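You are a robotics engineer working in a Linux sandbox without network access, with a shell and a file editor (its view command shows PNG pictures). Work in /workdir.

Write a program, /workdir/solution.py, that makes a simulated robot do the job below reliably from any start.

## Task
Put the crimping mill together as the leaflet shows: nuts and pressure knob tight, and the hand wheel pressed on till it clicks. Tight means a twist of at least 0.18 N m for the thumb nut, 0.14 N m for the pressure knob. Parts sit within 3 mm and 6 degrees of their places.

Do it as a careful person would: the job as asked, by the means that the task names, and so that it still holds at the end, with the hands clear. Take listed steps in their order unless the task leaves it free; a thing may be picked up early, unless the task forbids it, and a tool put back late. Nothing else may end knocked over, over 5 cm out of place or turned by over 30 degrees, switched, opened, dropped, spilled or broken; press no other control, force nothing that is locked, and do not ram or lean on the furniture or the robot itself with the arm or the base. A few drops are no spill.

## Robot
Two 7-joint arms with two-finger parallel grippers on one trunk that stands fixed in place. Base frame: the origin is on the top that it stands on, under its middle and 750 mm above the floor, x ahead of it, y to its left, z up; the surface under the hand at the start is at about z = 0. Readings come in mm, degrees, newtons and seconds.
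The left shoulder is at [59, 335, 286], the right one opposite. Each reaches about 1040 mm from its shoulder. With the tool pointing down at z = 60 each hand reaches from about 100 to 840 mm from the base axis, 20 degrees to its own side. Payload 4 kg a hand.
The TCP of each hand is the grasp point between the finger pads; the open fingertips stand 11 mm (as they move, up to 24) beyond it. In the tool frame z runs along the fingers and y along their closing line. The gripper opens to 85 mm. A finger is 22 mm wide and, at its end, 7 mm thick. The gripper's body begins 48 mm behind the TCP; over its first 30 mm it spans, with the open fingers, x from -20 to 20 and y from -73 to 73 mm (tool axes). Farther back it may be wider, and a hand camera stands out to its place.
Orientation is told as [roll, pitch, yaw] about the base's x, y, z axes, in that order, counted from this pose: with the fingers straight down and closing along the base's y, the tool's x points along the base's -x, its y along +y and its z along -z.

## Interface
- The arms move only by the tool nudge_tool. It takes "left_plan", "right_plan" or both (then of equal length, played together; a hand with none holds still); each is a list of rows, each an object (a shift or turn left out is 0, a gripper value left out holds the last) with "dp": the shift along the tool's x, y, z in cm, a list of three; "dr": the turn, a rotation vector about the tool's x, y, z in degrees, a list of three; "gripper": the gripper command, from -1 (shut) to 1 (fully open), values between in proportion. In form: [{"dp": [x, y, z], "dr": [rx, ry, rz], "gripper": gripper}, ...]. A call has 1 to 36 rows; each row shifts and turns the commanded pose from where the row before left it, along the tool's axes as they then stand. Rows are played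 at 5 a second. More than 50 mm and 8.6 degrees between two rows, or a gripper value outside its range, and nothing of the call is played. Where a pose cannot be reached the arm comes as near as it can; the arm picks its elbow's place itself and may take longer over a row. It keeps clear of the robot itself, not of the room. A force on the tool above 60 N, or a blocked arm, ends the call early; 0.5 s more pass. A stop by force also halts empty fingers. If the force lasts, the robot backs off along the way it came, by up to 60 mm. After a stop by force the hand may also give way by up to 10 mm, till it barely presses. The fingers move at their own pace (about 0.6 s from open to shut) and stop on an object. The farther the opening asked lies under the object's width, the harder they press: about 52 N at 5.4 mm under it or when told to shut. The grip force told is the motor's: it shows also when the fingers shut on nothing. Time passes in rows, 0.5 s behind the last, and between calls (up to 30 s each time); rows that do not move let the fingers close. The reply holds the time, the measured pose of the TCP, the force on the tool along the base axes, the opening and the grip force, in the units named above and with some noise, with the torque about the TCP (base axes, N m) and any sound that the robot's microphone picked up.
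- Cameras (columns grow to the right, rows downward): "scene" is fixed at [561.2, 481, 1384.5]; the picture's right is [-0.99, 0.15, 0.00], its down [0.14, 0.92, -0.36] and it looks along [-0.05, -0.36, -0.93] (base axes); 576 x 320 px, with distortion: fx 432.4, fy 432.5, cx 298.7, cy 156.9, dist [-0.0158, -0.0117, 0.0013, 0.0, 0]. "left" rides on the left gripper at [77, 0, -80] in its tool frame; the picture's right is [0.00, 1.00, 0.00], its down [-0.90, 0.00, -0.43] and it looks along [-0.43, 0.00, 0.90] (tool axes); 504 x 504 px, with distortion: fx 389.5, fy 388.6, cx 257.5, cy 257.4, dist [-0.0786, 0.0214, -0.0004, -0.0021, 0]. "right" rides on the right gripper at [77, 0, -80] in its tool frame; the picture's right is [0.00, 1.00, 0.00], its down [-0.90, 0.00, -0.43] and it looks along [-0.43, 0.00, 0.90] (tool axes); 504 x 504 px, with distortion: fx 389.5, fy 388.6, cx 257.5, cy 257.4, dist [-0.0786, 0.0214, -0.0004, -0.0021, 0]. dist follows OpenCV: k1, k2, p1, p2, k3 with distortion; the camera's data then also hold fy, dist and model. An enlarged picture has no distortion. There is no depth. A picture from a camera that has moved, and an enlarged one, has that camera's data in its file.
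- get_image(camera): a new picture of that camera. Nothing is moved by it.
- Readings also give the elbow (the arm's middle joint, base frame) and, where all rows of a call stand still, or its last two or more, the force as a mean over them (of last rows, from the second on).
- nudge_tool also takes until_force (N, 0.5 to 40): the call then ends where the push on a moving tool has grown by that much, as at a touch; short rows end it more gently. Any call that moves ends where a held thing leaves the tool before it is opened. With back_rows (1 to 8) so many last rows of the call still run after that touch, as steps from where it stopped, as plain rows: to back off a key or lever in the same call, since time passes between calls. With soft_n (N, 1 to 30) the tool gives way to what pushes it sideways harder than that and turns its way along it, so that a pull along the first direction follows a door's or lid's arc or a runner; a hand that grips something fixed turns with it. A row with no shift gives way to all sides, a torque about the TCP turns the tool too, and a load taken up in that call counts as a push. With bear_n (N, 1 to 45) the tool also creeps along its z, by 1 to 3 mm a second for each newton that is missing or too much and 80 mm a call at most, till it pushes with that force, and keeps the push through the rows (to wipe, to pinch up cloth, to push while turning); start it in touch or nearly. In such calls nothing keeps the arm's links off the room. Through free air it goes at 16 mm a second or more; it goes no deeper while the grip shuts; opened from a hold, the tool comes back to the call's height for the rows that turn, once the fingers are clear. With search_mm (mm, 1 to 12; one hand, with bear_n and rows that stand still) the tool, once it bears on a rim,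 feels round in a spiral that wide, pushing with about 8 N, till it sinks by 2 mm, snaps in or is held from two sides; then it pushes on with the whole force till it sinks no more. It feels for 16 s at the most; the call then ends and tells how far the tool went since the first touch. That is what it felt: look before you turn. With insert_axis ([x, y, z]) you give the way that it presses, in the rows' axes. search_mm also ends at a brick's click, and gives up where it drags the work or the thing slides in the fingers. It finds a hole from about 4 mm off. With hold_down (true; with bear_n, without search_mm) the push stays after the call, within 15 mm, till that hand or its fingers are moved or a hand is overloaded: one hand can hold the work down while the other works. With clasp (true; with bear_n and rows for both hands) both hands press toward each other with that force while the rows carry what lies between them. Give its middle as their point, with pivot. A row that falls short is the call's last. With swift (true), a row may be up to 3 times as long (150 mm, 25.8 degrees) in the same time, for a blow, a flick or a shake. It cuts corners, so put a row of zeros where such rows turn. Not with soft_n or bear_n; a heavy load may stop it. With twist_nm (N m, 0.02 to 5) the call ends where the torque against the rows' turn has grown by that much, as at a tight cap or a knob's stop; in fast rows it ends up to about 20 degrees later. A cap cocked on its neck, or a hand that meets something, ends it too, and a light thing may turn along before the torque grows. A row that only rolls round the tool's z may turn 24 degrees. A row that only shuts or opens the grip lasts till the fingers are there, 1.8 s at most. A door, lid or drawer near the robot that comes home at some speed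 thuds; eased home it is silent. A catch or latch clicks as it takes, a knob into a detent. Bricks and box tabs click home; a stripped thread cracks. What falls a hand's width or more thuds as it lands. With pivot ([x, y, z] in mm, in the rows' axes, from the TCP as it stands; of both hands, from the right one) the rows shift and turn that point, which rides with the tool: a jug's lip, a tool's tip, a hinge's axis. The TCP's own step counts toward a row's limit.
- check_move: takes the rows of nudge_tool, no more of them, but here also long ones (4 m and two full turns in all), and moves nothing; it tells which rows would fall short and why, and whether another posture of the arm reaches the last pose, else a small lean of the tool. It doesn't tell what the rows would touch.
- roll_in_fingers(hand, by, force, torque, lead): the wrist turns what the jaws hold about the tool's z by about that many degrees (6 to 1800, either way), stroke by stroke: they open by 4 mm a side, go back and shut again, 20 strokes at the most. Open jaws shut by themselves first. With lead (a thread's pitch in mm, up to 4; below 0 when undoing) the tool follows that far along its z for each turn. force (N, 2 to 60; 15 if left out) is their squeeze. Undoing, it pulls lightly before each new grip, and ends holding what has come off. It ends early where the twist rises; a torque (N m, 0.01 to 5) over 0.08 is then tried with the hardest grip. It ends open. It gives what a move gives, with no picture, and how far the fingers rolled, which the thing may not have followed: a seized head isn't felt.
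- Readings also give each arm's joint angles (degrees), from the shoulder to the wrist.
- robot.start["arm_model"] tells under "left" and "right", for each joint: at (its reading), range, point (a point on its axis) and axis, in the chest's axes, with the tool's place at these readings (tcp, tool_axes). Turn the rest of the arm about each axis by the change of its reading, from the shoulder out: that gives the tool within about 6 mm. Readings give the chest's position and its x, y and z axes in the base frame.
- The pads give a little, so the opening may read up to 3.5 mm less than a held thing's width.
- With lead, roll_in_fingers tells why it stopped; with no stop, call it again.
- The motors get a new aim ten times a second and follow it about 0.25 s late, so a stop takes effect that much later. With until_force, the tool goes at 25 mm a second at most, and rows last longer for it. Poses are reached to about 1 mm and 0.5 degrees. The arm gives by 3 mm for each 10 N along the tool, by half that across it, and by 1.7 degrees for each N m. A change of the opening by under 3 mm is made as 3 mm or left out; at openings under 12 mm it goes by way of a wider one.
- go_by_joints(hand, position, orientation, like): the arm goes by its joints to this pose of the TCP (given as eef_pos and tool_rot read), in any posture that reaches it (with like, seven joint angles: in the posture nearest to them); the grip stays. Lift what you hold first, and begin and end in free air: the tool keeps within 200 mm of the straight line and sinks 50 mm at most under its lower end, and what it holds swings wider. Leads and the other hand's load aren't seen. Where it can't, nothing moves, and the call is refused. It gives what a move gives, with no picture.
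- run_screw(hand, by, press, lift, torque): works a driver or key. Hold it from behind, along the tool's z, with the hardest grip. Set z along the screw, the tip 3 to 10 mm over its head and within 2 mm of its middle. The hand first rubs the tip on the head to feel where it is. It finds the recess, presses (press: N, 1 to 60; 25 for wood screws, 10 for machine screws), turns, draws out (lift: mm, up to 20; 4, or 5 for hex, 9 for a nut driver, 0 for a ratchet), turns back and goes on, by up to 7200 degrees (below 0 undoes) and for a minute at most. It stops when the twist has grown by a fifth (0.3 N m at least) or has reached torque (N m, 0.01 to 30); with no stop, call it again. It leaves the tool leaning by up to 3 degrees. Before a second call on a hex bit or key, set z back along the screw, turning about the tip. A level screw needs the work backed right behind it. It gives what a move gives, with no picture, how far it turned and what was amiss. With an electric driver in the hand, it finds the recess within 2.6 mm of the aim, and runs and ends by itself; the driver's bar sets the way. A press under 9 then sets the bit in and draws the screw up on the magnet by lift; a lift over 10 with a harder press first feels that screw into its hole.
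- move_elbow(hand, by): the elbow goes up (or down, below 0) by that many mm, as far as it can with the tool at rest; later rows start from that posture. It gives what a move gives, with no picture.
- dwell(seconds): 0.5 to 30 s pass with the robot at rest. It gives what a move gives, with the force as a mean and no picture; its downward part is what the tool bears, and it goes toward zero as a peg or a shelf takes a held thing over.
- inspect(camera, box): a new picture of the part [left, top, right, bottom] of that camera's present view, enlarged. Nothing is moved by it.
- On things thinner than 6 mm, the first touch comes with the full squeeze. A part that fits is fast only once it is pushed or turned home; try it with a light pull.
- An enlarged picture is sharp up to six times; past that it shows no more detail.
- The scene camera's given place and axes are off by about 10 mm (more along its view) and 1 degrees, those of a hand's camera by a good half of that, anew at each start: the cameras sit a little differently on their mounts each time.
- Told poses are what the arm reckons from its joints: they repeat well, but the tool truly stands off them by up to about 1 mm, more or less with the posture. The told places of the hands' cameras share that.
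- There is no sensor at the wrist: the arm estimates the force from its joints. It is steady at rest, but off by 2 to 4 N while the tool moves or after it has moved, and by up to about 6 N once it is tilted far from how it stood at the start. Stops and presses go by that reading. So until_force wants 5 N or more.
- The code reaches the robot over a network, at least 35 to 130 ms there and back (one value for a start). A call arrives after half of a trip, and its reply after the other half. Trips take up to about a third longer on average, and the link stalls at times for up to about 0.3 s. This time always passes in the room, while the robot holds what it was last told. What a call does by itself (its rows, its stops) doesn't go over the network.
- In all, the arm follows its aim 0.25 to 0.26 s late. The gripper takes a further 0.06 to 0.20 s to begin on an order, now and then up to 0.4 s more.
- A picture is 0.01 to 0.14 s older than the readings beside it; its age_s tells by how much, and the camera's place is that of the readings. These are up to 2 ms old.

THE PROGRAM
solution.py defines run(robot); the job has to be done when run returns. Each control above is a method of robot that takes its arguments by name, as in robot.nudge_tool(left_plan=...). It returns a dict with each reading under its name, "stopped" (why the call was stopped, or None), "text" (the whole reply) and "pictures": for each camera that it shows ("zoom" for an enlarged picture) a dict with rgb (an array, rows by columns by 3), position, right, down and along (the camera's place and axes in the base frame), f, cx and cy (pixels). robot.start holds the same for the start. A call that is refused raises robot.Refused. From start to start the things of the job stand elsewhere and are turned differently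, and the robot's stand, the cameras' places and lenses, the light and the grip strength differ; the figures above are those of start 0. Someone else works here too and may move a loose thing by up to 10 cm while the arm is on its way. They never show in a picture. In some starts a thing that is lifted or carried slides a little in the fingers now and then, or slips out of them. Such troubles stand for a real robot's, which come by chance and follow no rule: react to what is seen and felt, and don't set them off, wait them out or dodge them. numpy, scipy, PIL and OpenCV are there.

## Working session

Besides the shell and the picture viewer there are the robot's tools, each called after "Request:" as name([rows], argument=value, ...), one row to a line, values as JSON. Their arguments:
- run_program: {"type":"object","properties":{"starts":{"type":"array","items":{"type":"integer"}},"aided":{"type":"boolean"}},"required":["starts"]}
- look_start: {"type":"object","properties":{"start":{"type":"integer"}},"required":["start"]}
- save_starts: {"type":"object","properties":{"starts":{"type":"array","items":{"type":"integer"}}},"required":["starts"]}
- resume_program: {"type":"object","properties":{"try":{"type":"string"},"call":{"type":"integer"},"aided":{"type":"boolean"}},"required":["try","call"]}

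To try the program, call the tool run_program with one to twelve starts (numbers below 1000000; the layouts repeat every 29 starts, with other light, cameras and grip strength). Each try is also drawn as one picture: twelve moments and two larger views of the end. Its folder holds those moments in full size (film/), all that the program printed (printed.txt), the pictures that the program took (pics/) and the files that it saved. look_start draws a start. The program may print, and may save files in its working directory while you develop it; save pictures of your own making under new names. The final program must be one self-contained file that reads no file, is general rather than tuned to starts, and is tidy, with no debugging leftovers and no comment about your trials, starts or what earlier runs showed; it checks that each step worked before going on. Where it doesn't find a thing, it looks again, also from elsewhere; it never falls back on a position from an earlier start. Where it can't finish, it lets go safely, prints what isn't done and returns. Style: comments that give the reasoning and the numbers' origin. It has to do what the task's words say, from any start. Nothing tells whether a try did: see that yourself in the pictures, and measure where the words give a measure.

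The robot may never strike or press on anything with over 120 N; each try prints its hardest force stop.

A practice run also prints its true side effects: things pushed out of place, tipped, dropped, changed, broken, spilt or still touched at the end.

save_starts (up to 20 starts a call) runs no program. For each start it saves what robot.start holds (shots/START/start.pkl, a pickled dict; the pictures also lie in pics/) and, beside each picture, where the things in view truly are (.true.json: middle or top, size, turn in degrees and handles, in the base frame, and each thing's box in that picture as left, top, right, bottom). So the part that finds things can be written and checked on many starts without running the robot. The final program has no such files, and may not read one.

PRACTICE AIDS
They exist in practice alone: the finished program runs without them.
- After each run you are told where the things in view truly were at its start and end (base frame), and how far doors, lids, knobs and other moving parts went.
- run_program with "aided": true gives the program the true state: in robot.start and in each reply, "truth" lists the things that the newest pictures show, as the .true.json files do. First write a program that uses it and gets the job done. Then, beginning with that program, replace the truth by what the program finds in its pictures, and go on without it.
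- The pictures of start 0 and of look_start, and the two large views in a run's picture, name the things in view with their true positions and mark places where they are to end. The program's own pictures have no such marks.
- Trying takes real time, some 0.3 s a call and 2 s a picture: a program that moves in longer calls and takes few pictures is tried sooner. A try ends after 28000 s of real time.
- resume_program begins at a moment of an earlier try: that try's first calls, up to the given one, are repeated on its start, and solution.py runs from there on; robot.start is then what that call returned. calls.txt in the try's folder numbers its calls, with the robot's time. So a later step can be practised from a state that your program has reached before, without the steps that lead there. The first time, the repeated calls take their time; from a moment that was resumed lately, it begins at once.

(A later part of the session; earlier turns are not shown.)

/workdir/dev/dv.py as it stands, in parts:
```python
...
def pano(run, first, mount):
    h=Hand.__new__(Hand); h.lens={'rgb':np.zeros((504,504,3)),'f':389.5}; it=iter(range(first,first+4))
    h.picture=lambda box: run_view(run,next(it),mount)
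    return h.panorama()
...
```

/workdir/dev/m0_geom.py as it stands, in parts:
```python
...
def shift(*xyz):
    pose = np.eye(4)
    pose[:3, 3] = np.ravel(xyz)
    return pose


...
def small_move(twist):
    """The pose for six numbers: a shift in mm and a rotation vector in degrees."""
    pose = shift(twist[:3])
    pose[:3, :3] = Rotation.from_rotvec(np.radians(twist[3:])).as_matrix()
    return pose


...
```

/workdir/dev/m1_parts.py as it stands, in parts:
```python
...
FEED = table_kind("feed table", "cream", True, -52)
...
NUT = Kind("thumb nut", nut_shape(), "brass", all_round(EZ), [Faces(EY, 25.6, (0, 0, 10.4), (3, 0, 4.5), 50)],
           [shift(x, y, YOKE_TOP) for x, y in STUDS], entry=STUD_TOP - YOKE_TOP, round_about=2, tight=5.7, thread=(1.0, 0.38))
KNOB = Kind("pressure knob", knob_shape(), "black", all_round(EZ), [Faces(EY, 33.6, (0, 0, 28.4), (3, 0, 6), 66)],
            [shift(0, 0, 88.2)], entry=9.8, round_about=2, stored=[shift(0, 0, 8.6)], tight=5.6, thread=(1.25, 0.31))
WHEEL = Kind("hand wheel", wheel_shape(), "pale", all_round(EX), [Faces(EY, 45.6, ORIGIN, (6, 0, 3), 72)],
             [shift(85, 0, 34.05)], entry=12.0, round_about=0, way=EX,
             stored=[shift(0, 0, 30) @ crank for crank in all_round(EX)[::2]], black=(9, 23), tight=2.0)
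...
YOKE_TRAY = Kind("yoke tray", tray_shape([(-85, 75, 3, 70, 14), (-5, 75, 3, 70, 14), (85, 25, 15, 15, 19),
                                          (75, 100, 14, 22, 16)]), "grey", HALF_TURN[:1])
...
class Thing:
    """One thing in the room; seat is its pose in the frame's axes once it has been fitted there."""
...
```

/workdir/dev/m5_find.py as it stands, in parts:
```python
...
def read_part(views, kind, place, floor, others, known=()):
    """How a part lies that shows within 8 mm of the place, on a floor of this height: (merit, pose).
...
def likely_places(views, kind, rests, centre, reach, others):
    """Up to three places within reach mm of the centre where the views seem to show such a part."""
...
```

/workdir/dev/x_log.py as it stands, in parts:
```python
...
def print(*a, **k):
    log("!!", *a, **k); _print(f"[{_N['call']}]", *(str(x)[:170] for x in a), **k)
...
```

```bash
cd /workdir/dev; cat m7_job.py | sed -n 1,300p
```

```text
# ---------------------------------------------------------------- the job
HOVER = 5.0     # mm before a part would engage, where it is lined up by sight
SEATED = 2.4    # mm within which a part has to be seen at its seat: the task's 3 less what sight may be off by
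EASY = 6.0      # a plan that costs more has a shallow grip or a joint near its end, so a way round is weighed too
DETOUR = 3.0    # what it costs to set a part down and take it afresh
MISHAP = 1.5    # what it adds to a hand's or a grip's cost that it has gone wrong, so that another is tried


class Job(Room):
    def __init__(self, robot):
        super().__init__(robot)
        self.mishaps = []       # the hand and the tool's pose of each grip that went wrong with the part now due

    # -------- planning
    def free_seats(self, kind):
        taken = [thing.seat[:3, 3] for thing in self.fitted() if thing.kind is kind]
        return [seat for seat in kind.seats if all(np.linalg.norm(seat[:3, 3] - place) > 10 for place in taken)]

    def seat_targets(self, kind, frame):
        return [(frame @ seat @ twin, seat @ twin) for seat in self.free_seats(kind) for twin in kind.twins]

    def spot_targets(self, kind, relief):
        """For each way that a part can rest, its poses at three roomy places, each as the list of its twins.

        These are sought between the things that stand on the table, since there it is sure to be.
        """
        feet = np.vstack([carry(thing.pose, thing.kind.shape.skin) for thing in (self.frame, self.leaflet, *self.trays)])
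        free = np.zeros(Relief.SIZE, np.uint8)
        cv2.fillConvexPoly(free, cv2.convexHull(Relief.cells(feet[feet[:, 2] < 20])[:, ::-1].astype(np.int32)), 1)
        free &= relief.grown[0] < TRAY_FLOOR + 2.5
        room = cv2.distanceTransform(free, cv2.DIST_L2, 3)[::5, ::5]
        places = (5 * np.argwhere(room > kind.radius + 4) + Relief.CORNER).astype(float)
        from_frame = np.linalg.norm(places - self.frame.middle[:2], axis=1)
        worth = np.minimum(room[room > kind.radius + 4], kind.radius + 45) - from_frame / 8
        spots = []
        for place in places[np.argsort(-worth)]:
            if len(spots) < 3 and all(np.linalg.norm(place - spot) > 100 for spot in spots):
                spots.append(place)
        return [[[(shift(*spot, self.floor_at((*spot, 0))) @ turn(EZ, yaw) @ rest @ twin, None) for twin in kind.twins]
                 for spot in spots for yaw in range(0, kind.period(rest), 30)] for rest in kind.rests]

    def grips(self, kind, pose, relief):
        return [(faces, grip, cost + MISHAP * sum(apart(pose @ grip, tool)[1] < 25 for _, tool in self.mishaps))
                for faces, grip, cost in grips_on(kind, pose, relief)]

    def hand_costs(self, extra=0.0):
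        return {hand: extra + MISHAP * sum(hand is other for other, _ in self.mishaps) for hand in self.hands}

    def direct_plan(self, kind, pose, grips, relief):
        hands = self.hand_costs()
        for hand in hands:
            hands[hand] += np.linalg.norm(hand.pose[:2, 3] - pose[:2, 3]) / 600
            hands[hand] += self.holding_pose(hand, self.frame.pose)[0] if kind is WHEEL else 0
        return cheapest(plans_for(kind, pose, grips, self.seat_targets(kind, self.frame.pose), hands, relief))

    def sequel_cost(self, kind, pose, spots, relief):
        """What it costs to get a part on from a pose: to its seat, or else a better way up, which counts as not easy."""
        grips, hands = self.grips(kind, pose, relief), self.hand_costs(DETOUR + EASY)
        plan = self.direct_plan(kind, pose, grips, relief)
        if plan:
            return plan.cost
        for rest, alike in zip(kind.rests, spots):
            better = kind.handicap(rest) < kind.handicap(pose) - 2
            plan = better and cheapest(plans_for(kind, pose, grips, sum(alike, []), hands, relief))
            if plan:
                return plan.cost + kind.handicap(rest)
        return None

    def plan(self, thing):
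        """How to bring a part to its seat, or else to a place from where that is easier; None if there is no way."""
        kind, pose, relief = thing.kind, self.grounded(thing.kind, thing.pose), self.relief(thing)
        grips, hands = self.grips(kind, pose, relief), self.hand_costs(DETOUR)
        best = self.direct_plan(kind, pose, grips, relief)
        # What could roll away or topple is set down only if nothing else will do.
        if best and (best.cost < EASY + 4 * thing.set_down or kind.round_about is not None and kind is not NUT):
            return best
        spots, ways = self.spot_targets(kind, relief), []
        for rest, alike in zip(kind.rests, spots):
            plans = filter(None, (cheapest(plans_for(kind, pose, grips, twins, hands, relief)) for twins in alike))
            # Of the handicap, a third at the least has to be paid later, in the tool's tilt or in another detour.
            ways += sorted(((plan.cost + kind.handicap(rest) / 3, plan) for plan in plans), key=lambda way: way[0])[:10]
        for bound, plan in sorted(ways, key=lambda way: way[0]):
            if best and bound > best.cost:
                break
            sequel, gain = self.sequel_cost(kind, plan.target, spots, relief), kind.handicap(pose) - kind.handicap(plan.target)
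            # With no way on from there, the part must at least come to lie a better way up, or once lie more freely.
            if sequel is not None or gain > (2 if thing.set_down else -2):
                plan.cost += (35 + kind.handicap(plan.target) if sequel is None else sequel) + 12 * thing.set_down * (gain < 2)
                best = plan if not best or plan.cost < best.cost else best
        return best

    def holding_pose(self, pressing_hand, frame):
        """Where the other hand holds the mill down, on the yoke's far end, while this one presses on the wheel.

        Returns (cost, pose). The wheel's hand leans outward by about 30 degrees to be clear of the yoke.
        """
        holder = self.other(pressing_hand)
        pressing = pressing_hand.links(frame @ WHEEL.seats[0] @ turn(EY, 30) @ FINGERS_DOWN)
        poses = frame @ shift(-55, -15, YOKE_TOP + 3) @ pointing_down(12, 24) @ shift(0, 0, -finger_tip(0))
        along = poses[:, :3, :3].transpose(0, 2, 1) @ frame[:3, 0]
        gaps = np.array([np.linalg.norm(holder.links(pose)[:, None] - pressing, axis=2).min() for pose in poses])
        # Best with the camera and the lean away from the other hand, and the fingers' wide side along the yoke.
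        costs = (holder.strain(poses) + beyond(-gaps, -240, -135) + 0.04 * tilt_of(poses) - 3 * along[:, 2]
                 + 0.5 * (1 + along[:, 0]) + beyond(np.abs(along[:, 1]), 0.2, 0.7))
        return costs.min(), poses[costs.argmin()]

    def choose_front(self):
        """The frame is the same from both ends, so the wheel is given the end where it is easier to press on."""
        wheel = self.find(WHEEL)[0]

        def cost(frame):
            mill = [Thing(kind, frame @ seat) for kind in (YOKE, NUT, KNOB) for seat in kind.seats]
            relief = Relief([self.stand, self.leaflet, self.frame, *self.trays, *mill])
            hands = {hand: self.holding_pose(hand, frame)[0] for hand in self.hands}
            plan = cheapest(plans_for(WHEEL, wheel.pose, grips_on(WHEEL, wheel.pose, relief),
                                      self.seat_targets(WHEEL, frame), hands, relief))
            return plan.cost if plan else 100 + min(hands.values())

        self.move_frame(min((self.frame.pose @ twin for twin in FRAME.twins), key=cost))

    # -------- taking
    def find(self, kind):
        if self.missing(kind):
            self.seek(kind)
        return self.loose(kind)

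    def close_views(self, thing, plan):
        """Two close views of a part; with a plan, the second is from where the fingers will come down."""
        field = 2 * thing.kind.radius + 40
        if not plan:
            hand = self.hand_for(thing.middle)
            self.go_over(hand, thing.middle, 220)
            first = hand.look(thing.middle, field)
            self.go_over(hand, thing.middle, 220, unlike=first)
            return [first, hand.look(thing.middle, field)]
        hand, relief, views = plan.hand, self.relief(), []
        self.make_way_for(hand)
        ready = shift(0, 0, 45) @ thing.pose @ plan.grip
        # With the tool 60 mm back the camera is right over the part, which gives 25 degrees between the two sights.
        sides = [shift(0, 0, 10) @ ready @ shift(x, y, 0) for x, y in ((-60, 0), (-30, 50), (-30, -50), (50, 0))]
        for pose in (next((pose for pose in sides if np.isfinite(hand.strain(pose))), ready), ready):
            hand.travel(shift(0, 0, max(0, relief.lift(carry(pose, hand.outline()), 12) + 12)) @ pose, relief)
            views.append(hand.look(thing.middle, field))
        return views

    def examine(self, thing, plan):
        """Takes a part's pose afresh, and returns the plan that suits it then, or None."""
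        for _ in range(3):
            score, pose = read_part(self.close_views(thing, plan), thing.kind, thing.middle, self.floor_at(thing.middle),
                                    self.around(thing), [thing.pose])
            if score < SURE - 0.07:
                if not plan:    # what keeps the fingers off may hide it, too
                    return None
                thing.lost = True
                raise Trouble(f"the {thing.kind.name} isn't seen where it lay")
            # Where sight and floor disagree, the higher one is believed, so that the finger tips touch nothing.
            thing.pose, looked = max(pose, self.grounded(thing.kind, pose), key=lambda pose: pose[2, 3]), plan and plan.hand
            plan = self.plan(thing)
            if (plan and plan.hand) is looked:
                return plan
        raise Trouble(f"no grip is found for the {thing.kind.name}")

    def drag_free(self, thing):
        """Drags a part that can't be gripped to where it has more room, with the shut fingers on its top."""
        relief, points = self.relief(thing), carry(thing.pose, thing.kind.shape.skin)
        tops = points[points[:, 2] > points[:, 2].max() - 1.5]
        places = np.vstack([tops.mean(0), tops[::len(tops) // 12 + 1]])
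        tools = np.array([shift(place) @ pointing_down(15, 30) @ shift(0, 0, -finger_tip(0)) for place in places])
        awkward = 0.05 * tilt_of(tools) + np.linalg.norm(places - places[0], axis=1)[:, None] / thing.kind.radius
        tools, fingers = tools.reshape(-1, 4, 4), hand_shape(0).skin
        costs = np.array([hand.strain(tools) + awkward.ravel() + extra for hand, extra in self.hand_costs().items()])
        for step in roomier_steps(points, relief, self.frame.middle):
            for h, n in zip(*np.unravel_index(np.argsort(costs, axis=None)[:np.isfinite(costs).sum()], costs.shape)):
                hand, tool = self.hands[h], tools[n]
                if all(relief.lift(carry(shift(share * step) @ tool, fingers), 2) < -1 for share in (0, 1, 0.5)):
                    self.make_way_for(hand)
                    self.mishaps.append((hand, tool))
                    hand.open_to(0)
                    hand.travel(shift(0, 0, 12) @ tool, self.relief())
                    thing.lost = not hand.glide(shift(0, 0, -6) @ tool, 3, until_force=6)
                    if not thing.lost:
                        hand.glide(shift(step) @ hand.aim, 3, bear_n=6)
                        hand.ease(EZ)
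                        thing.pose = shift(step) @ thing.pose
                    hand.glide(shift(0, 0, 30) @ hand.aim, 10)
                    self.lift_clear(hand)
                    return
        thing.lost = True
        raise Trouble(f"the {thing.kind.name} can be neither gripped nor dragged free")

    def way_up(self, thing, tool, opening):
        """Poses from the tool's at a part to one from where the opened hand is free to go any way."""
        out = way_out(thing.kind, thing.pose, tool, opening)
        out = tool if out is None else out
        lift = self.relief().lift(carry(out, hand_shape(round(opening)).skin), 4) + 10
        return [tool, out, raised(out, max(lift, 35))]

    def close_on(self, hand, thing, faces, grip):
        """Grips a part."""
        goal, out, above = self.way_up(thing, thing.pose @ grip, faces.width + APPROACH_SLACK)
        hand.open_to(faces.width + APPROACH_SLACK)
        hand.travel(above, self.relief())
        if hand.follow(steps_between(above, out, 5) + steps_between(out, goal, 5), until_force=8):
            if apart(hand.pose, goal)[0] > 3:
                hand.follow([out] * int(hand.pose[2, 3] < out[2, 3]) + steps_between(out, above, 20))
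                raise Trouble(f"the fingers met something on their way down to the {thing.kind.name}")
            hand.glide(shift(0, 0, TIP_GAP) @ hand.aim)
        hand.open_to(0)
        width = hand.opening
        if not max(faces.width - 4.5, 1) < width < faces.width + 2:
            hand.open_to(max(width, faces.width) + APPROACH_SLACK)
            hand.follow([out] + steps_between(out, above, 20))
            raise Trouble(f"the fingers shut to {width:.1f} mm on the {thing.kind.name}, which is {faces.width} mm wide")
        # The pads centre the part and square it with themselves.
        held = inverse(hand.pose) @ thing.pose
        axes = held @ faces.axes
        held = turned_about(held, swing(axes[:3, 1], np.sign(axes[1, 1]) * EY), axes[:3, 3])
        hand.load, hand.faces = thing, faces
        hand.taken = hand.load_pose = shift(0, -axes[1, 3], 0) @ held

    def take(self, thing, plan):
        """Grips a part and lifts it; one that was left in its seat is drawn out the way that it went in."""
        hand, seat = plan.hand, self.seat_under(thing)
        self.close_on(hand, thing, plan.faces, plan.grip)
        if seat is None:
            hand.glide(raised(hand.aim, 40), 8)
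        elif self.back_out(hand, seat):
            self.let_go(hand)
            raise Trouble(f"the {thing.kind.name} doesn't come free of the mill")

    def match_load(self, hand):
        """New views of the part in the fingers, its Fit in the tool's axes, and whether that means that it has slid."""
        thing, shape = hand.load, hand.load.kind.shape
        views = [hand.look(carry(hand.pose @ hand.load_pose, shape.middle), 2 * shape.radius + 25), hand.look()]
        tool, pads = views[0].tool, inverse(hand.taken)
        pads[:3, 3] = hand.faces.axes[:3, 3]
        others, expected = self.around(thing, tool @ hand.load_pose), tool @ hand.taken
        # The pads leave it free only to slide and turn between them, and it does so only now and then.
        firm = information_about(pads, (0.4, 0.3, 0.6, 0.5, 1.0, 0.5))
        free = information_about(pads, (4.0, 0.3, 5.0, 0.5, 10.0, 0.5))
        best = fit_edges(shape, tool @ hand.load_pose, views, 3, firm, others, expected)
        slides = [*itertools.product((0,), (0, 3, 6), (0, -8, 8, -18, 18)), *itertools.product((-6, -3, 3, 6), (0, 4), (0,))]
        starts = [shift(aside * np.cross(rising(tool), tool[:3, 1]) - down * rising(tool)) @ expected @ pads @ turn(EY, angle)
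                  @ inverse(pads) for aside, down, angle in slides[:None if best.support < 0.85 else 1]]
        other = max((fit_edges(shape, start, views, 3, free, others, expected) for start in starts), key=lambda fit: fit.support)
        slid = other.support > max(best.support + 0.08, 0.45)
        best = other if slid else best
        return views, Fit(inverse(tool) @ best.pose, best.support), slid

    def sight_load(self, hand):
        """Takes afresh how the part sits in the fingers. Returns the views, or None if they don't show the part."""
        views, fit, slid = self.match_load(hand)
        if slid or fit.support < 0.4:
            # Edges behind the part can pass for its own, so it is matched once more against another background.
            here = hand.aim
            hand.glide(shift(0, 0, 14) @ here, 7)
            views, fit, slid = self.match_load(hand)
            hand.glide(here, 7)
        if fit.support < 0.4:
            return None
        hand.load_pose, hand.taken = fit.pose, fit.pose if slid else hand.taken
        return views

    # -------- letting go
    def lift_clear(self, hand):
        """Rises till the fingers have room to open fully."""
        lift = self.relief().lift(carry(hand.aim, hand_shape(85).skin), 4) + 10
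        if lift > 0:
            hand.glide(shift(0, 0, max(lift, 30)) @ hand.aim, 10)
        hand.open_to(85)

    def let_go(self, hand):
        thing, hand.load = hand.load, None
        thing.pose = hand.pose @ hand.load_pose
        opening = max(hand.opening, hand.faces.width + RELEASE_SLACK)
        hand.open_to(opening)
        here, out, above = self.way_up(thing, hand.aim, opening)
        hand.follow(steps_between(here, out, 10) + steps_between(out, above, 10))
        self.lift_clear(hand)

    def set_down(self, hand, target):
        hand.travel(shift(0, 0, 25) @ target @ inverse(hand.load_pose), self.relief())
        self.sight_load(hand)
        goal = target @ inverse(hand.load_pose)
        hand.follow(steps_between(hand.aim, shift(0, 0, 15) @ goal, 8) + steps_between(
            shift(0, 0, 15) @ goal, shift(0, 0, -2) @ goal, 3), until_force=6)
        self.let_go(hand)

    def put_back(self, hand):
        """Sets the load down where it was taken, or at a free place if that was on the frame."""
        thing = hand.load
        targets = [thing.pose]
        if np.linalg.norm(thing.middle - self.frame.middle) < FRAME.radius:
            spots = sum(self.spot_targets(thing.kind, self.relief()), [])
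            targets = [pose for twins in spots for pose, _ in twins] or targets
        tools = np.array(targets) @ inverse(hand.load_pose)
        self.set_down(hand, targets[np.argmin(hand.strain(tools) + 0.1 * tilt_of(tools))])

    # -------- seating
    def tool_for(self, hand, seat, short):
```

```bash
cd /workdir/dev; cat m7_job.py | sed -n 301,600p; cat m9_run.py
```

```text
        """The tool's pose that holds its load so many mm short of the seat."""
        return self.frame.pose @ shift(hand.load.kind.way * short) @ seat @ inverse(hand.load_pose)

    def line_up(self, hand, seat):
        """Brings the load before its seat and corrects by sight, with the load and the frame in the same pictures."""
        kind, near = hand.load.kind, False
        # The frame may have been moved, so it is looked at before the load goes down beside its posts.
        hover = self.tool_for(hand, seat, kind.entry + HOVER + 6)
        rise = STUD_TOP + 10 - carry(hover, hand.outline())[:, 2].min()
        if rise > 25 and apart(hand.pose, hover)[0] > 20 and np.isfinite(hand.strain(shift(0, 0, rise) @ hover)):
            hand.travel(shift(0, 0, rise) @ hover, self.relief())
            if not self.sight_frame([hand.look()]):
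                self.find_frame()
        for _ in range(6):
            if not near:
                hand.travel(self.tool_for(hand, seat, kind.entry + HOVER + 6), self.relief())
            views = self.sight_load(hand)
            if not views:
                raise Trouble(f"the {kind.name} isn't seen in the fingers as it was taken")
            near = self.sight_frame(views)
            if not near:
                self.find_frame()
                continue
            goal = self.tool_for(hand, seat, kind.entry + HOVER)
            distance, angle = apart(hand.pose, goal)
            if distance < 1.2 and angle < 1:
                return
            hand.glide(goal, 8)
        if not near:
            raise Trouble(f"the frame isn't seen beside the {kind.name}")

    def insert(self, hand, seat):
        """Brings the load as far into its seat as it goes freely. Where it catches, it is tried a little aside."""
        kind, way = hand.load.kind, self.frame.pose[:3, :3] @ hand.load.kind.way
        # The pads fix it along their closing line. Between them it may have slid, and toward the camera that hardly shows.
        between_pads = unit(np.cross(kind.way, (seat @ inverse(hand.load_pose))[:3, 1]))
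        steps = between_pads, 0.9 * np.cross(between_pads, kind.way), 2.2 * between_pads
        for aside in [ORIGIN] * 2 + [side * step for step in steps for side in SIDES]:
            self.line_up(hand, seat)
            fingers = carry(self.tool_for(hand, seat, 0), finger_sweep(hand.faces.width, RELEASE_SLACK))
            drop = np.clip(self.relief().lift(fingers) + TIP_GAP, 0, kind.drop)
            before, goal = (self.tool_for(hand, shift(aside) @ seat, short) for short in (kind.entry + 2, drop))
            hand.follow([before] + steps_between(before, goal, 4), until_force=8)
            # A chamfer needs a push to centre the part. The frame slides from 16 N sideways.
            for push in (10, 14, 18) if kind.way[2] else (10,):
                if (hand.pose - goal)[:3, 3] @ way > 1.2 + 1.2 * kind.tight:
                    hand.glide(goal, 2, until_force=push)
            # A part that has slid in the fingers unseen is home a little sooner; sight tells once it is let go.
            short = (hand.pose - goal)[:3, 3] @ way
            if short < max(3.0, 1.2 + 1.2 * kind.tight):
                return
            self.back_out(hand, seat)
        raise Trouble(f"the {kind.name} stops {short:.1f} mm short of its seat")

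    def back_out(self, hand, seat):
        """Draws the load off its seat, too lightly to move the mill; returns why the robot stopped, or None."""
        kind, way = hand.load.kind, self.frame.pose[:3, :3] @ hand.load.kind.way
        out = (carry(hand.aim @ hand.load_pose, kind.middle) - carry(self.frame.pose @ seat, kind.middle)) @ way
        return hand.glide(shift(way * max(kind.entry + HOVER + 6 - out, 5)) @ hand.aim, 5, until_force=12)

    def seat_under(self, thing):
        """The free seat that a part lies in or right before, turned as the part is; None if there is none."""
        kind, targets = thing.kind, self.seat_targets(thing.kind, self.frame.pose)
        for target, seat in sorted(targets, key=lambda entry: apart(entry[0], thing.pose)[1]):
            off = (thing.middle - carry(target, kind.middle)) @ self.frame.pose[:3, :3]
            if -8 < off @ kind.way < kind.entry + 30 and np.linalg.norm(np.cross(off, kind.way)) < 10:
                return seat
        return None

    def sight_seat(self, hand, thing, seat, allowed=SEATED):
        """Whether a part that was let go at its seat sits within the allowed mm of it; its pose is taken afresh."""
        kind, views = thing.kind, []
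        for convincing in (0.8, 0.7, SURE):     # a fair match from one side alone may be that of a wrong pose
            if views:   # posts hide what lies between them, except from the outer side
                outward = unit(self.frame.pose[:3, :2] @ seat[:2, 3])
                self.go_over(hand, carry(self.frame.pose @ seat, kind.middle), 200, -0.8 * outward - EZ, views[-1])
            thing.pose, thing.lost = self.frame.pose @ seat, False
            views += [hand.look(), hand.look(thing.middle, 2 * kind.radius + 25)]
            if not self.sight_frame(views[-2:]):
                self.find_frame()
                views = [hand.look()]
            home, others = self.frame.pose @ seat, self.around(thing)
            starts = [shift(0, 0, height) @ home for height in np.arange(0, kind.entry + 4, 3)]
            starts += [home @ shift(3 * side * EX) for side in SIDES if kind.round_about == 0]      # a roller has end play
            starts += [shift(0, 0, 3) @ home @ turn(axis, side * np.degrees(3 / kind.radius))       # caught at one end
                       for axis in (EX, EY) for side in SIDES if not kind.thread]
            fits = [fit_edges(kind.shape, start, views, 3, (0.7, 0.7, 1.5, 3, 3, 1.5), others) for start in starts]
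            merits = np.array([merit(fit, kind, views, others, whole=False) * (fit.count > 40) for fit in fits])
            # From above a height shows only faintly, so of two that match about as well the lower one is believed.
            best = np.argmax(merits - 0.015 * np.array([min(apart(home, fit.pose)[0], 6) for fit in fits]))
            thing.pose, (distance, angle) = fits[best].pose, apart(home, fits[best].pose)
            if merits[best] > convincing and distance < allowed and angle < 4:
                return True
        thing.lost = merits[best] < SURE - 0.07
        return False

    # -------- threads and the wheel
    def take_along_axis(self, thing, seat):
        """Grips a nut or knob that stands on its thread so that the wrist can turn it; returns the hand."""
        home = self.frame.pose @ seat
        thing.pose = shift(0, 0, np.clip(thing.pose[2, 3] - home[2, 3], 0, thing.kind.tight)) @ home
        grips, hands = self.grips(thing.kind, thing.pose, self.relief(thing)), self.hand_costs()
        options = [(cost + extra + hand.strain(thing.pose @ grip) + np.linalg.norm(hand.pose[:3, 3] - thing.middle) / 400,
                    hand, faces, grip) for faces, grip, cost in grips for hand, extra in hands.items()
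                   if hand.can_screw(thing.pose @ grip)]
        if not options:
            raise Trouble(f"no grip is found that can turn the {thing.kind.name}")
        _, hand, faces, grip = min(options, key=lambda option: option[0])
        self.mishaps.append((hand, thing.pose @ grip))      # if it comes to another round, this grip has gone wrong
        self.make_way_for(hand)
        hand.travel(shift(0, 0, 45) @ thing.pose @ grip, self.relief())
        before = self.frame.pose
        self.sight_frame([hand.look()])
        thing.pose = self.frame.pose @ inverse(before) @ thing.pose
        self.close_on(hand, thing, faces, grip)
        return hand

    def turn_down(self, hand, seat):
        """Turns the nut or knob in the fingers down its thread; returns whether the twist rose to what it is to get."""
        kind, (pitch, twist) = hand.load.kind, hand.load.kind.thread
        place, lowest = hand.pose[:3, 3], self.tool_for(hand, seat, 0)[2, 3]
        # The first half turn is made in one grip and under a light push, so that the thread takes.
        hand.nudge([{}] * 4 + [{"dr": [0, 0, 20]}] * 8, bear_n=6, twist_nm=twist)
        for turns in np.arange(1.5, kind.tight / pitch + 4):
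            stopped = self.link.call("roll_in_fingers", hand=hand.side, by=360, force=15, torque=twist, lead=pitch)["stopped"]
            hand.aim = hand.pose
            if stopped:
                return "rose to the torque" in stopped
            # Each stroke begins where the last one ended, so the tool creeps off the axis unless it is set back.
            hand.glide(upright(hand.aim[:3, 1], -EZ, (*place[:2], max(place[2] - turns * pitch, lowest))), 4, until_force=8)
        return False

    def screw_down(self, thing, seat):
        """Makes a nut or knob tight that stands on its thread. From here on it is never lifted: the mill would come too."""
        hand = next((hand for hand in self.hands if hand.load), None)
        if hand and (not hand.can_screw(hand.pose) or np.linalg.norm(hand.load_pose[:2, 3]) > 1.2):
            self.let_go(hand)
        for _ in range(5):
            try:
                hand = hand if hand and hand.load else self.take_along_axis(thing, seat)
                try:
                    tight = self.turn_down(hand, seat)
                finally:
                    self.let_go(hand)
                if self.sight_seat(hand, thing, seat, 2.0) and tight:
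                    return
            except Trouble as trouble:
                print(f"Trying again: {trouble}.")
            if thing.lost:
                raise Trouble(f"the {thing.kind.name} isn't seen on its thread")
        raise Impasse(f"the {thing.kind.name} doesn't come tight on its seat")

    def hold_down(self, holder, pose, force):
        """Sets the shut fingers on the yoke at this pose, and presses till they feel this force."""
        holder.open_to(6)
        holder.travel(shift(0, 0, 8) @ pose, self.relief())
        holder.glide(shift(0, 0, -6) @ pose, 3, until_force=6)
        for _ in range(12):     # the arm gives by about 0.6 mm for each N
            lacking = force - holder.reading("wrist_force")
            if np.linalg.norm(lacking) < 4 or holder.push(-lacking * min(0.5, 4 / np.linalg.norm(lacking)))["stopped"]:
                break
        if holder.reading("wrist_force")[2] < force[2] / 2:
            raise Trouble("the mill can't be held down")

    def press_on(self, hand, seat):
        """Presses the wheel till it clicks. The mill slides from 16 N, so the other hand holds it down and against that."""
        holder, way = self.other(hand), self.frame.pose[:3, 0]
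        holding = 27 * EZ - 7 * way
        try:
            self.hold_down(holder, self.holding_pose(hand, self.frame.pose)[1], holding)
            for _ in range(14):     # each push adds 3 to 5 N, up to the 33 N that the wrist can give
                gave_way = (self.tool_for(hand, seat, 0) - hand.pose)[:3, 3] @ way > 7
                if "snap" in self.link.sounds or gave_way or hand.push(-4 * way)["stopped"]:
                    break
        finally:
            hand.ease(way)
            holder.ease(unit(holding))
            holder.glide(shift(0, 0, 50) @ holder.aim, 15)
            holder.go_home(self.relief())

    def fit_wheel(self, hand, seat):
        self.link.sounds.clear()
        for _ in range(2):
            self.insert(hand, seat)
            try:
                if "snap" not in self.link.sounds:
                    self.press_on(hand, seat)
            except Trouble as trouble:
                print(f"Trying again: {trouble}.")
            if not hand.load:
                break
            # With no click it is drawn off again, unless it proves to be fast.
            if "snap" in self.link.sounds or self.back_out(hand, seat):
                self.let_go(hand)
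                return
        raise Trouble("the hand wheel doesn't click")

    # -------- the steps
    def found_at_seat(self, kind):
        """A part that was let go or slipped out over its seat may be in it, or stand on its thread: (thing, seat)."""
        for thing in self.loose(kind) + self.lost(kind)[-1:] * bool(self.missing(kind)):
            seat = self.seat_under(thing)
            if seat is not None and kind is not WHEEL:
                hand = self.hand_for(thing.middle)
                self.go_over(hand, thing.middle, 200)
                if self.sight_seat(hand, thing, seat, kind.entry if kind.thread else SEATED):
                    return thing, seat
        return None

    def bring(self, kind):
        """Brings a part into its seat: (thing, seat). On the way it may be set down, to be turned over or come nearer."""
        for _ in range(6):
            thing, plan = min(((thing, self.plan(thing)) for thing in self.find(kind)),
                              key=lambda entry: entry[1].cost if entry[1] else np.inf)
            attempt = plan and (plan.hand, thing.pose @ plan.grip)
            try:
                plan = self.examine(thing, plan)
                if not plan:
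                    self.drag_free(thing)
                    continue
                attempt = plan.hand, thing.pose @ plan.grip
                self.take(thing, plan)
                if plan.seat is not None:
                    self.put_in(plan.hand, plan.seat)
                    return thing, plan.seat
                self.set_down(plan.hand, plan.target)
                thing.set_down += 1
            except Trouble:
                self.mishaps += [attempt] if attempt else []
                raise
        raise Trouble(f"the {kind.name} doesn't come to lie so that it can be fitted")

    def put_in(self, hand, seat):
        thing = hand.load
        if thing.kind is WHEEL:
            self.fit_wheel(hand, seat)
            return
        self.insert(hand, seat)
        if not thing.kind.thread:
            self.let_go(hand)
            if not self.sight_seat(hand, thing, seat):
                raise Trouble(f"the {thing.kind.name} isn't seen in its seat")

    def fit(self, kind):
        thing, seat = self.found_at_seat(kind) or self.bring(kind)
        if kind.thread:
            self.screw_down(thing, seat)
        thing.seat, thing.pose, self.mishaps = seat, self.frame.pose @ seat, []

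    def empty_hands(self):
        for hand in self.hands:
            hand.aim = hand.pose
            if hand.load:
                with contextlib.suppress(Trouble):
                    self.put_back(hand)
            if hand.load:
                self.let_go(hand)
            self.lift_clear(hand)

    def persist(self, step, *arguments):
        """Does a step; after a trouble the hands are emptied, the frame is looked for, and it is begun afresh."""
        for attempt in range(7):
            try:
                if attempt:
                    self.empty_hands()
                    for hand in self.hands * (attempt > 1):     # a second trouble may come from an arm's posture
                        hand.go_home(self.relief())
                    self.find_frame()
                return step(*arguments)
            except Trouble as trouble:
                if isinstance(trouble, Impasse) or attempt == 6:
                    raise
                print(f"Trying again: {trouble}.")

    def assemble(self):
        self.persist(self.survey)
        self.persist(self.choose_front)
        for kind in PARTS:
            while self.free_seats(kind):
                self.persist(self.fit, kind)

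    def withdraw(self):
        self.empty_hands()
        for hand in self.hands:
            hand.go_home(self.relief())


def run(robot):
    job = Job(robot)
    for step in (job.assemble, job.withdraw):
        try:
            step()
        except (Trouble, ArithmeticError, ValueError, cv2.error) as trouble:
            print(f"Stopped: {trouble}.")
    missing = [kind.name for kind in PARTS for _ in job.free_seats(kind)]
    print(f"Not fitted: {', '.join(missing)}." if missing else "The mill is put together.")
```

```bash
cd /workdir/dev; export OMP_NUM_THREADS=1; cat > t5.py <<'E'
from dv import *
import resource, tracemalloc
def rss(): return resource.getrusage(resource.RUSAGE_SELF).ru_maxrss//1024
print('loaded', rss())
mount=small_move(np.array([0.71,2.53,-4.45,-0.67,0.01,0.22]))
views=[pano('032_start128',87,mount),pano('032_start128',92,mount)]
print('views', rss())
tray=Thing(YOKE_TRAY,shift(221,149.5,0))
for kind in (FEED,WHEEL,KNOB,NUT):
    t=time.time()
    places=likely_places(views,kind,[shift(0,0,3)@r for r in kind.rests]+kind.stored,tray.middle,250,[])
    print(kind.name,'places',time.time()-t,rss())
    for p in places:
        r=read_part(views,kind,p,5,[]); print('  ',round(r[0],2),p,round(time.time()-t,1),rss())
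E
timeout 500 python3 t5.py
```

```text
loaded 96
views 193
feed table places 17.332355499267578 242
   0.8 [288.07 145.73  25.83] 17.9 242
   0.29 [292.29 165.71  19.58] 18.4 242
   0.22 [217.53 309.87  23.74] 19.0 242
hand wheel places 44.73191714286804 305
   0.81 [ 91.4  137.79  31.1 ] 45.4 305
   0.3 [205.45 130.3   22.93] 46.1 305
   0.25 [235.84 319.21   8.5 ] 46.9 305
pressure knob places 3.5467350482940674 305
   0.7 [230.47 374.87  17.55] 4.6 305
   0.64 [232.08 385.79  18.85] 5.7 305
   0.44 [-0.21 10.17 19.2 ] 6.7 305
thumb nut places 1.019338607788086 305
   0.76 [267.23 296.03  11.99] 1.9 305
   0.74 [175.41 278.72  12.63] 2.8 305
```

```bash
cd /workdir/runs/032_start125; grep -n '^!!' log.txt | cut -c1-200; grep -n 'NOTE' log.txt | cut -c1-260 | head -20; grep '^==' log.txt | tail -8; grep -nE 'F=\[[^]]*(-?[3-9][0-9]\.)' log.txt | cut -c1-260 | head -30
```

```text
230:!! Trying again: the fingers met something on their way down to the low bearing.
665:!! Trying again: the hand wheel doesn't click.
688:!! Trying again: the hand wheel isn't seen where it lay.
709:!! Trying again: the hand wheel isn't seen where it lay.
803:!! Trying again: the hand wheel doesn't click.
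873:!! missing [] 2077.2 5371
797:   NOTE #766 left F=[2.9, -0.6, 0.4] ['stopped in row 2 (left hand): the force on the tool passed its limit at 62 N (the readings are from after the stop); the commanded pose is now the mea']
857:   NOTE #823 left F=[-8.5, 34.2, 10.8] ['heard: snap']
== thumb nut at call 455 t 833.1 real 2521 cpu 294
== thumb nut at call 492 t 1078.3 real 3021 cpu 301
== pressure knob at call 527 t 1316.9 real 3500 cpu 305
== hand wheel at call 562 t 1495.8 real 3808 cpu 310
== hand wheel at call 645 t 1637.9 real 4201 cpu 318
== hand wheel at call 660 t 1672.4 real 4231 cpu 320
== hand wheel at call 686 t 1750.0 real 4346 cpu 368
== hand wheel at call 788 t 1978.3 real 5123 cpu 423
791:      #760 t=1923.2 real=14.1 nudge_ l n=3  p=[467.2, -86.4, 45.5] r=[-17.5, -31.4, -65.1] F=[-13.8, 32.3, 11.1] M=[0.25, 0.24, -0.02] w=42.9 g=47.6 
792:      #761 t=1924.7 real=14.0 nudge_ l n=3  p=[467.4, -86.5, 45.3] r=[-17.4, -31.2, -65.2] F=[-16.3, 38.5, 13.4] M=[0.27, 0.26, -0.08] w=42.9 g=47.7 
793:      #762 t=1926.1 real=14.8 nudge_ l n=3  p=[467.5, -86.6, 45.4] r=[-17.2, -30.7, -65.5] F=[-17.4, 41.8, 16.4] M=[0.2, 0.31, 0.2] w=42.9 g=47.7 
794:      #763 t=1927.7 real=15.5 nudge_ l n=3  p=[467.7, -86.8, 45.2] r=[-16.6, -30.1, -66.0] F=[-17.9, 44.2, 19.6] M=[0.29, 0.29, 0.5] w=42.5 g=46.6 
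795:      #764 t=1929.1 real=13.4 nudge_ l n=3  p=[467.7, -86.9, 45.2] r=[-16.2, -29.7, -66.4] F=[-18.4, 46.3, 22.6] M=[0.36, 0.23, 0.64] w=42.5 g=47.4 
796:      #765 t=1930.6 real=13.8 nudge_ l n=3  p=[467.9, -87.0, 45.2] r=[-15.8, -29.3, -67.0] F=[-19.9, 47.7, 25.9] M=[0.41, 0.2, 0.78] w=42.5 g=47.1 
857:   NOTE #823 left F=[-8.5, 34.2, 10.8] ['heard: snap']
858:      #823 t=2049.9 real=10.1 nudge_ l n=3  p=[466.5, -79.3, 49.1] r=[17.5, 27.7, 114.3] F=[-8.5, 34.2, 10.8] M=[0.36, 0.43, -0.35] w=46.0 g=49.0 ['heard: snap']
```

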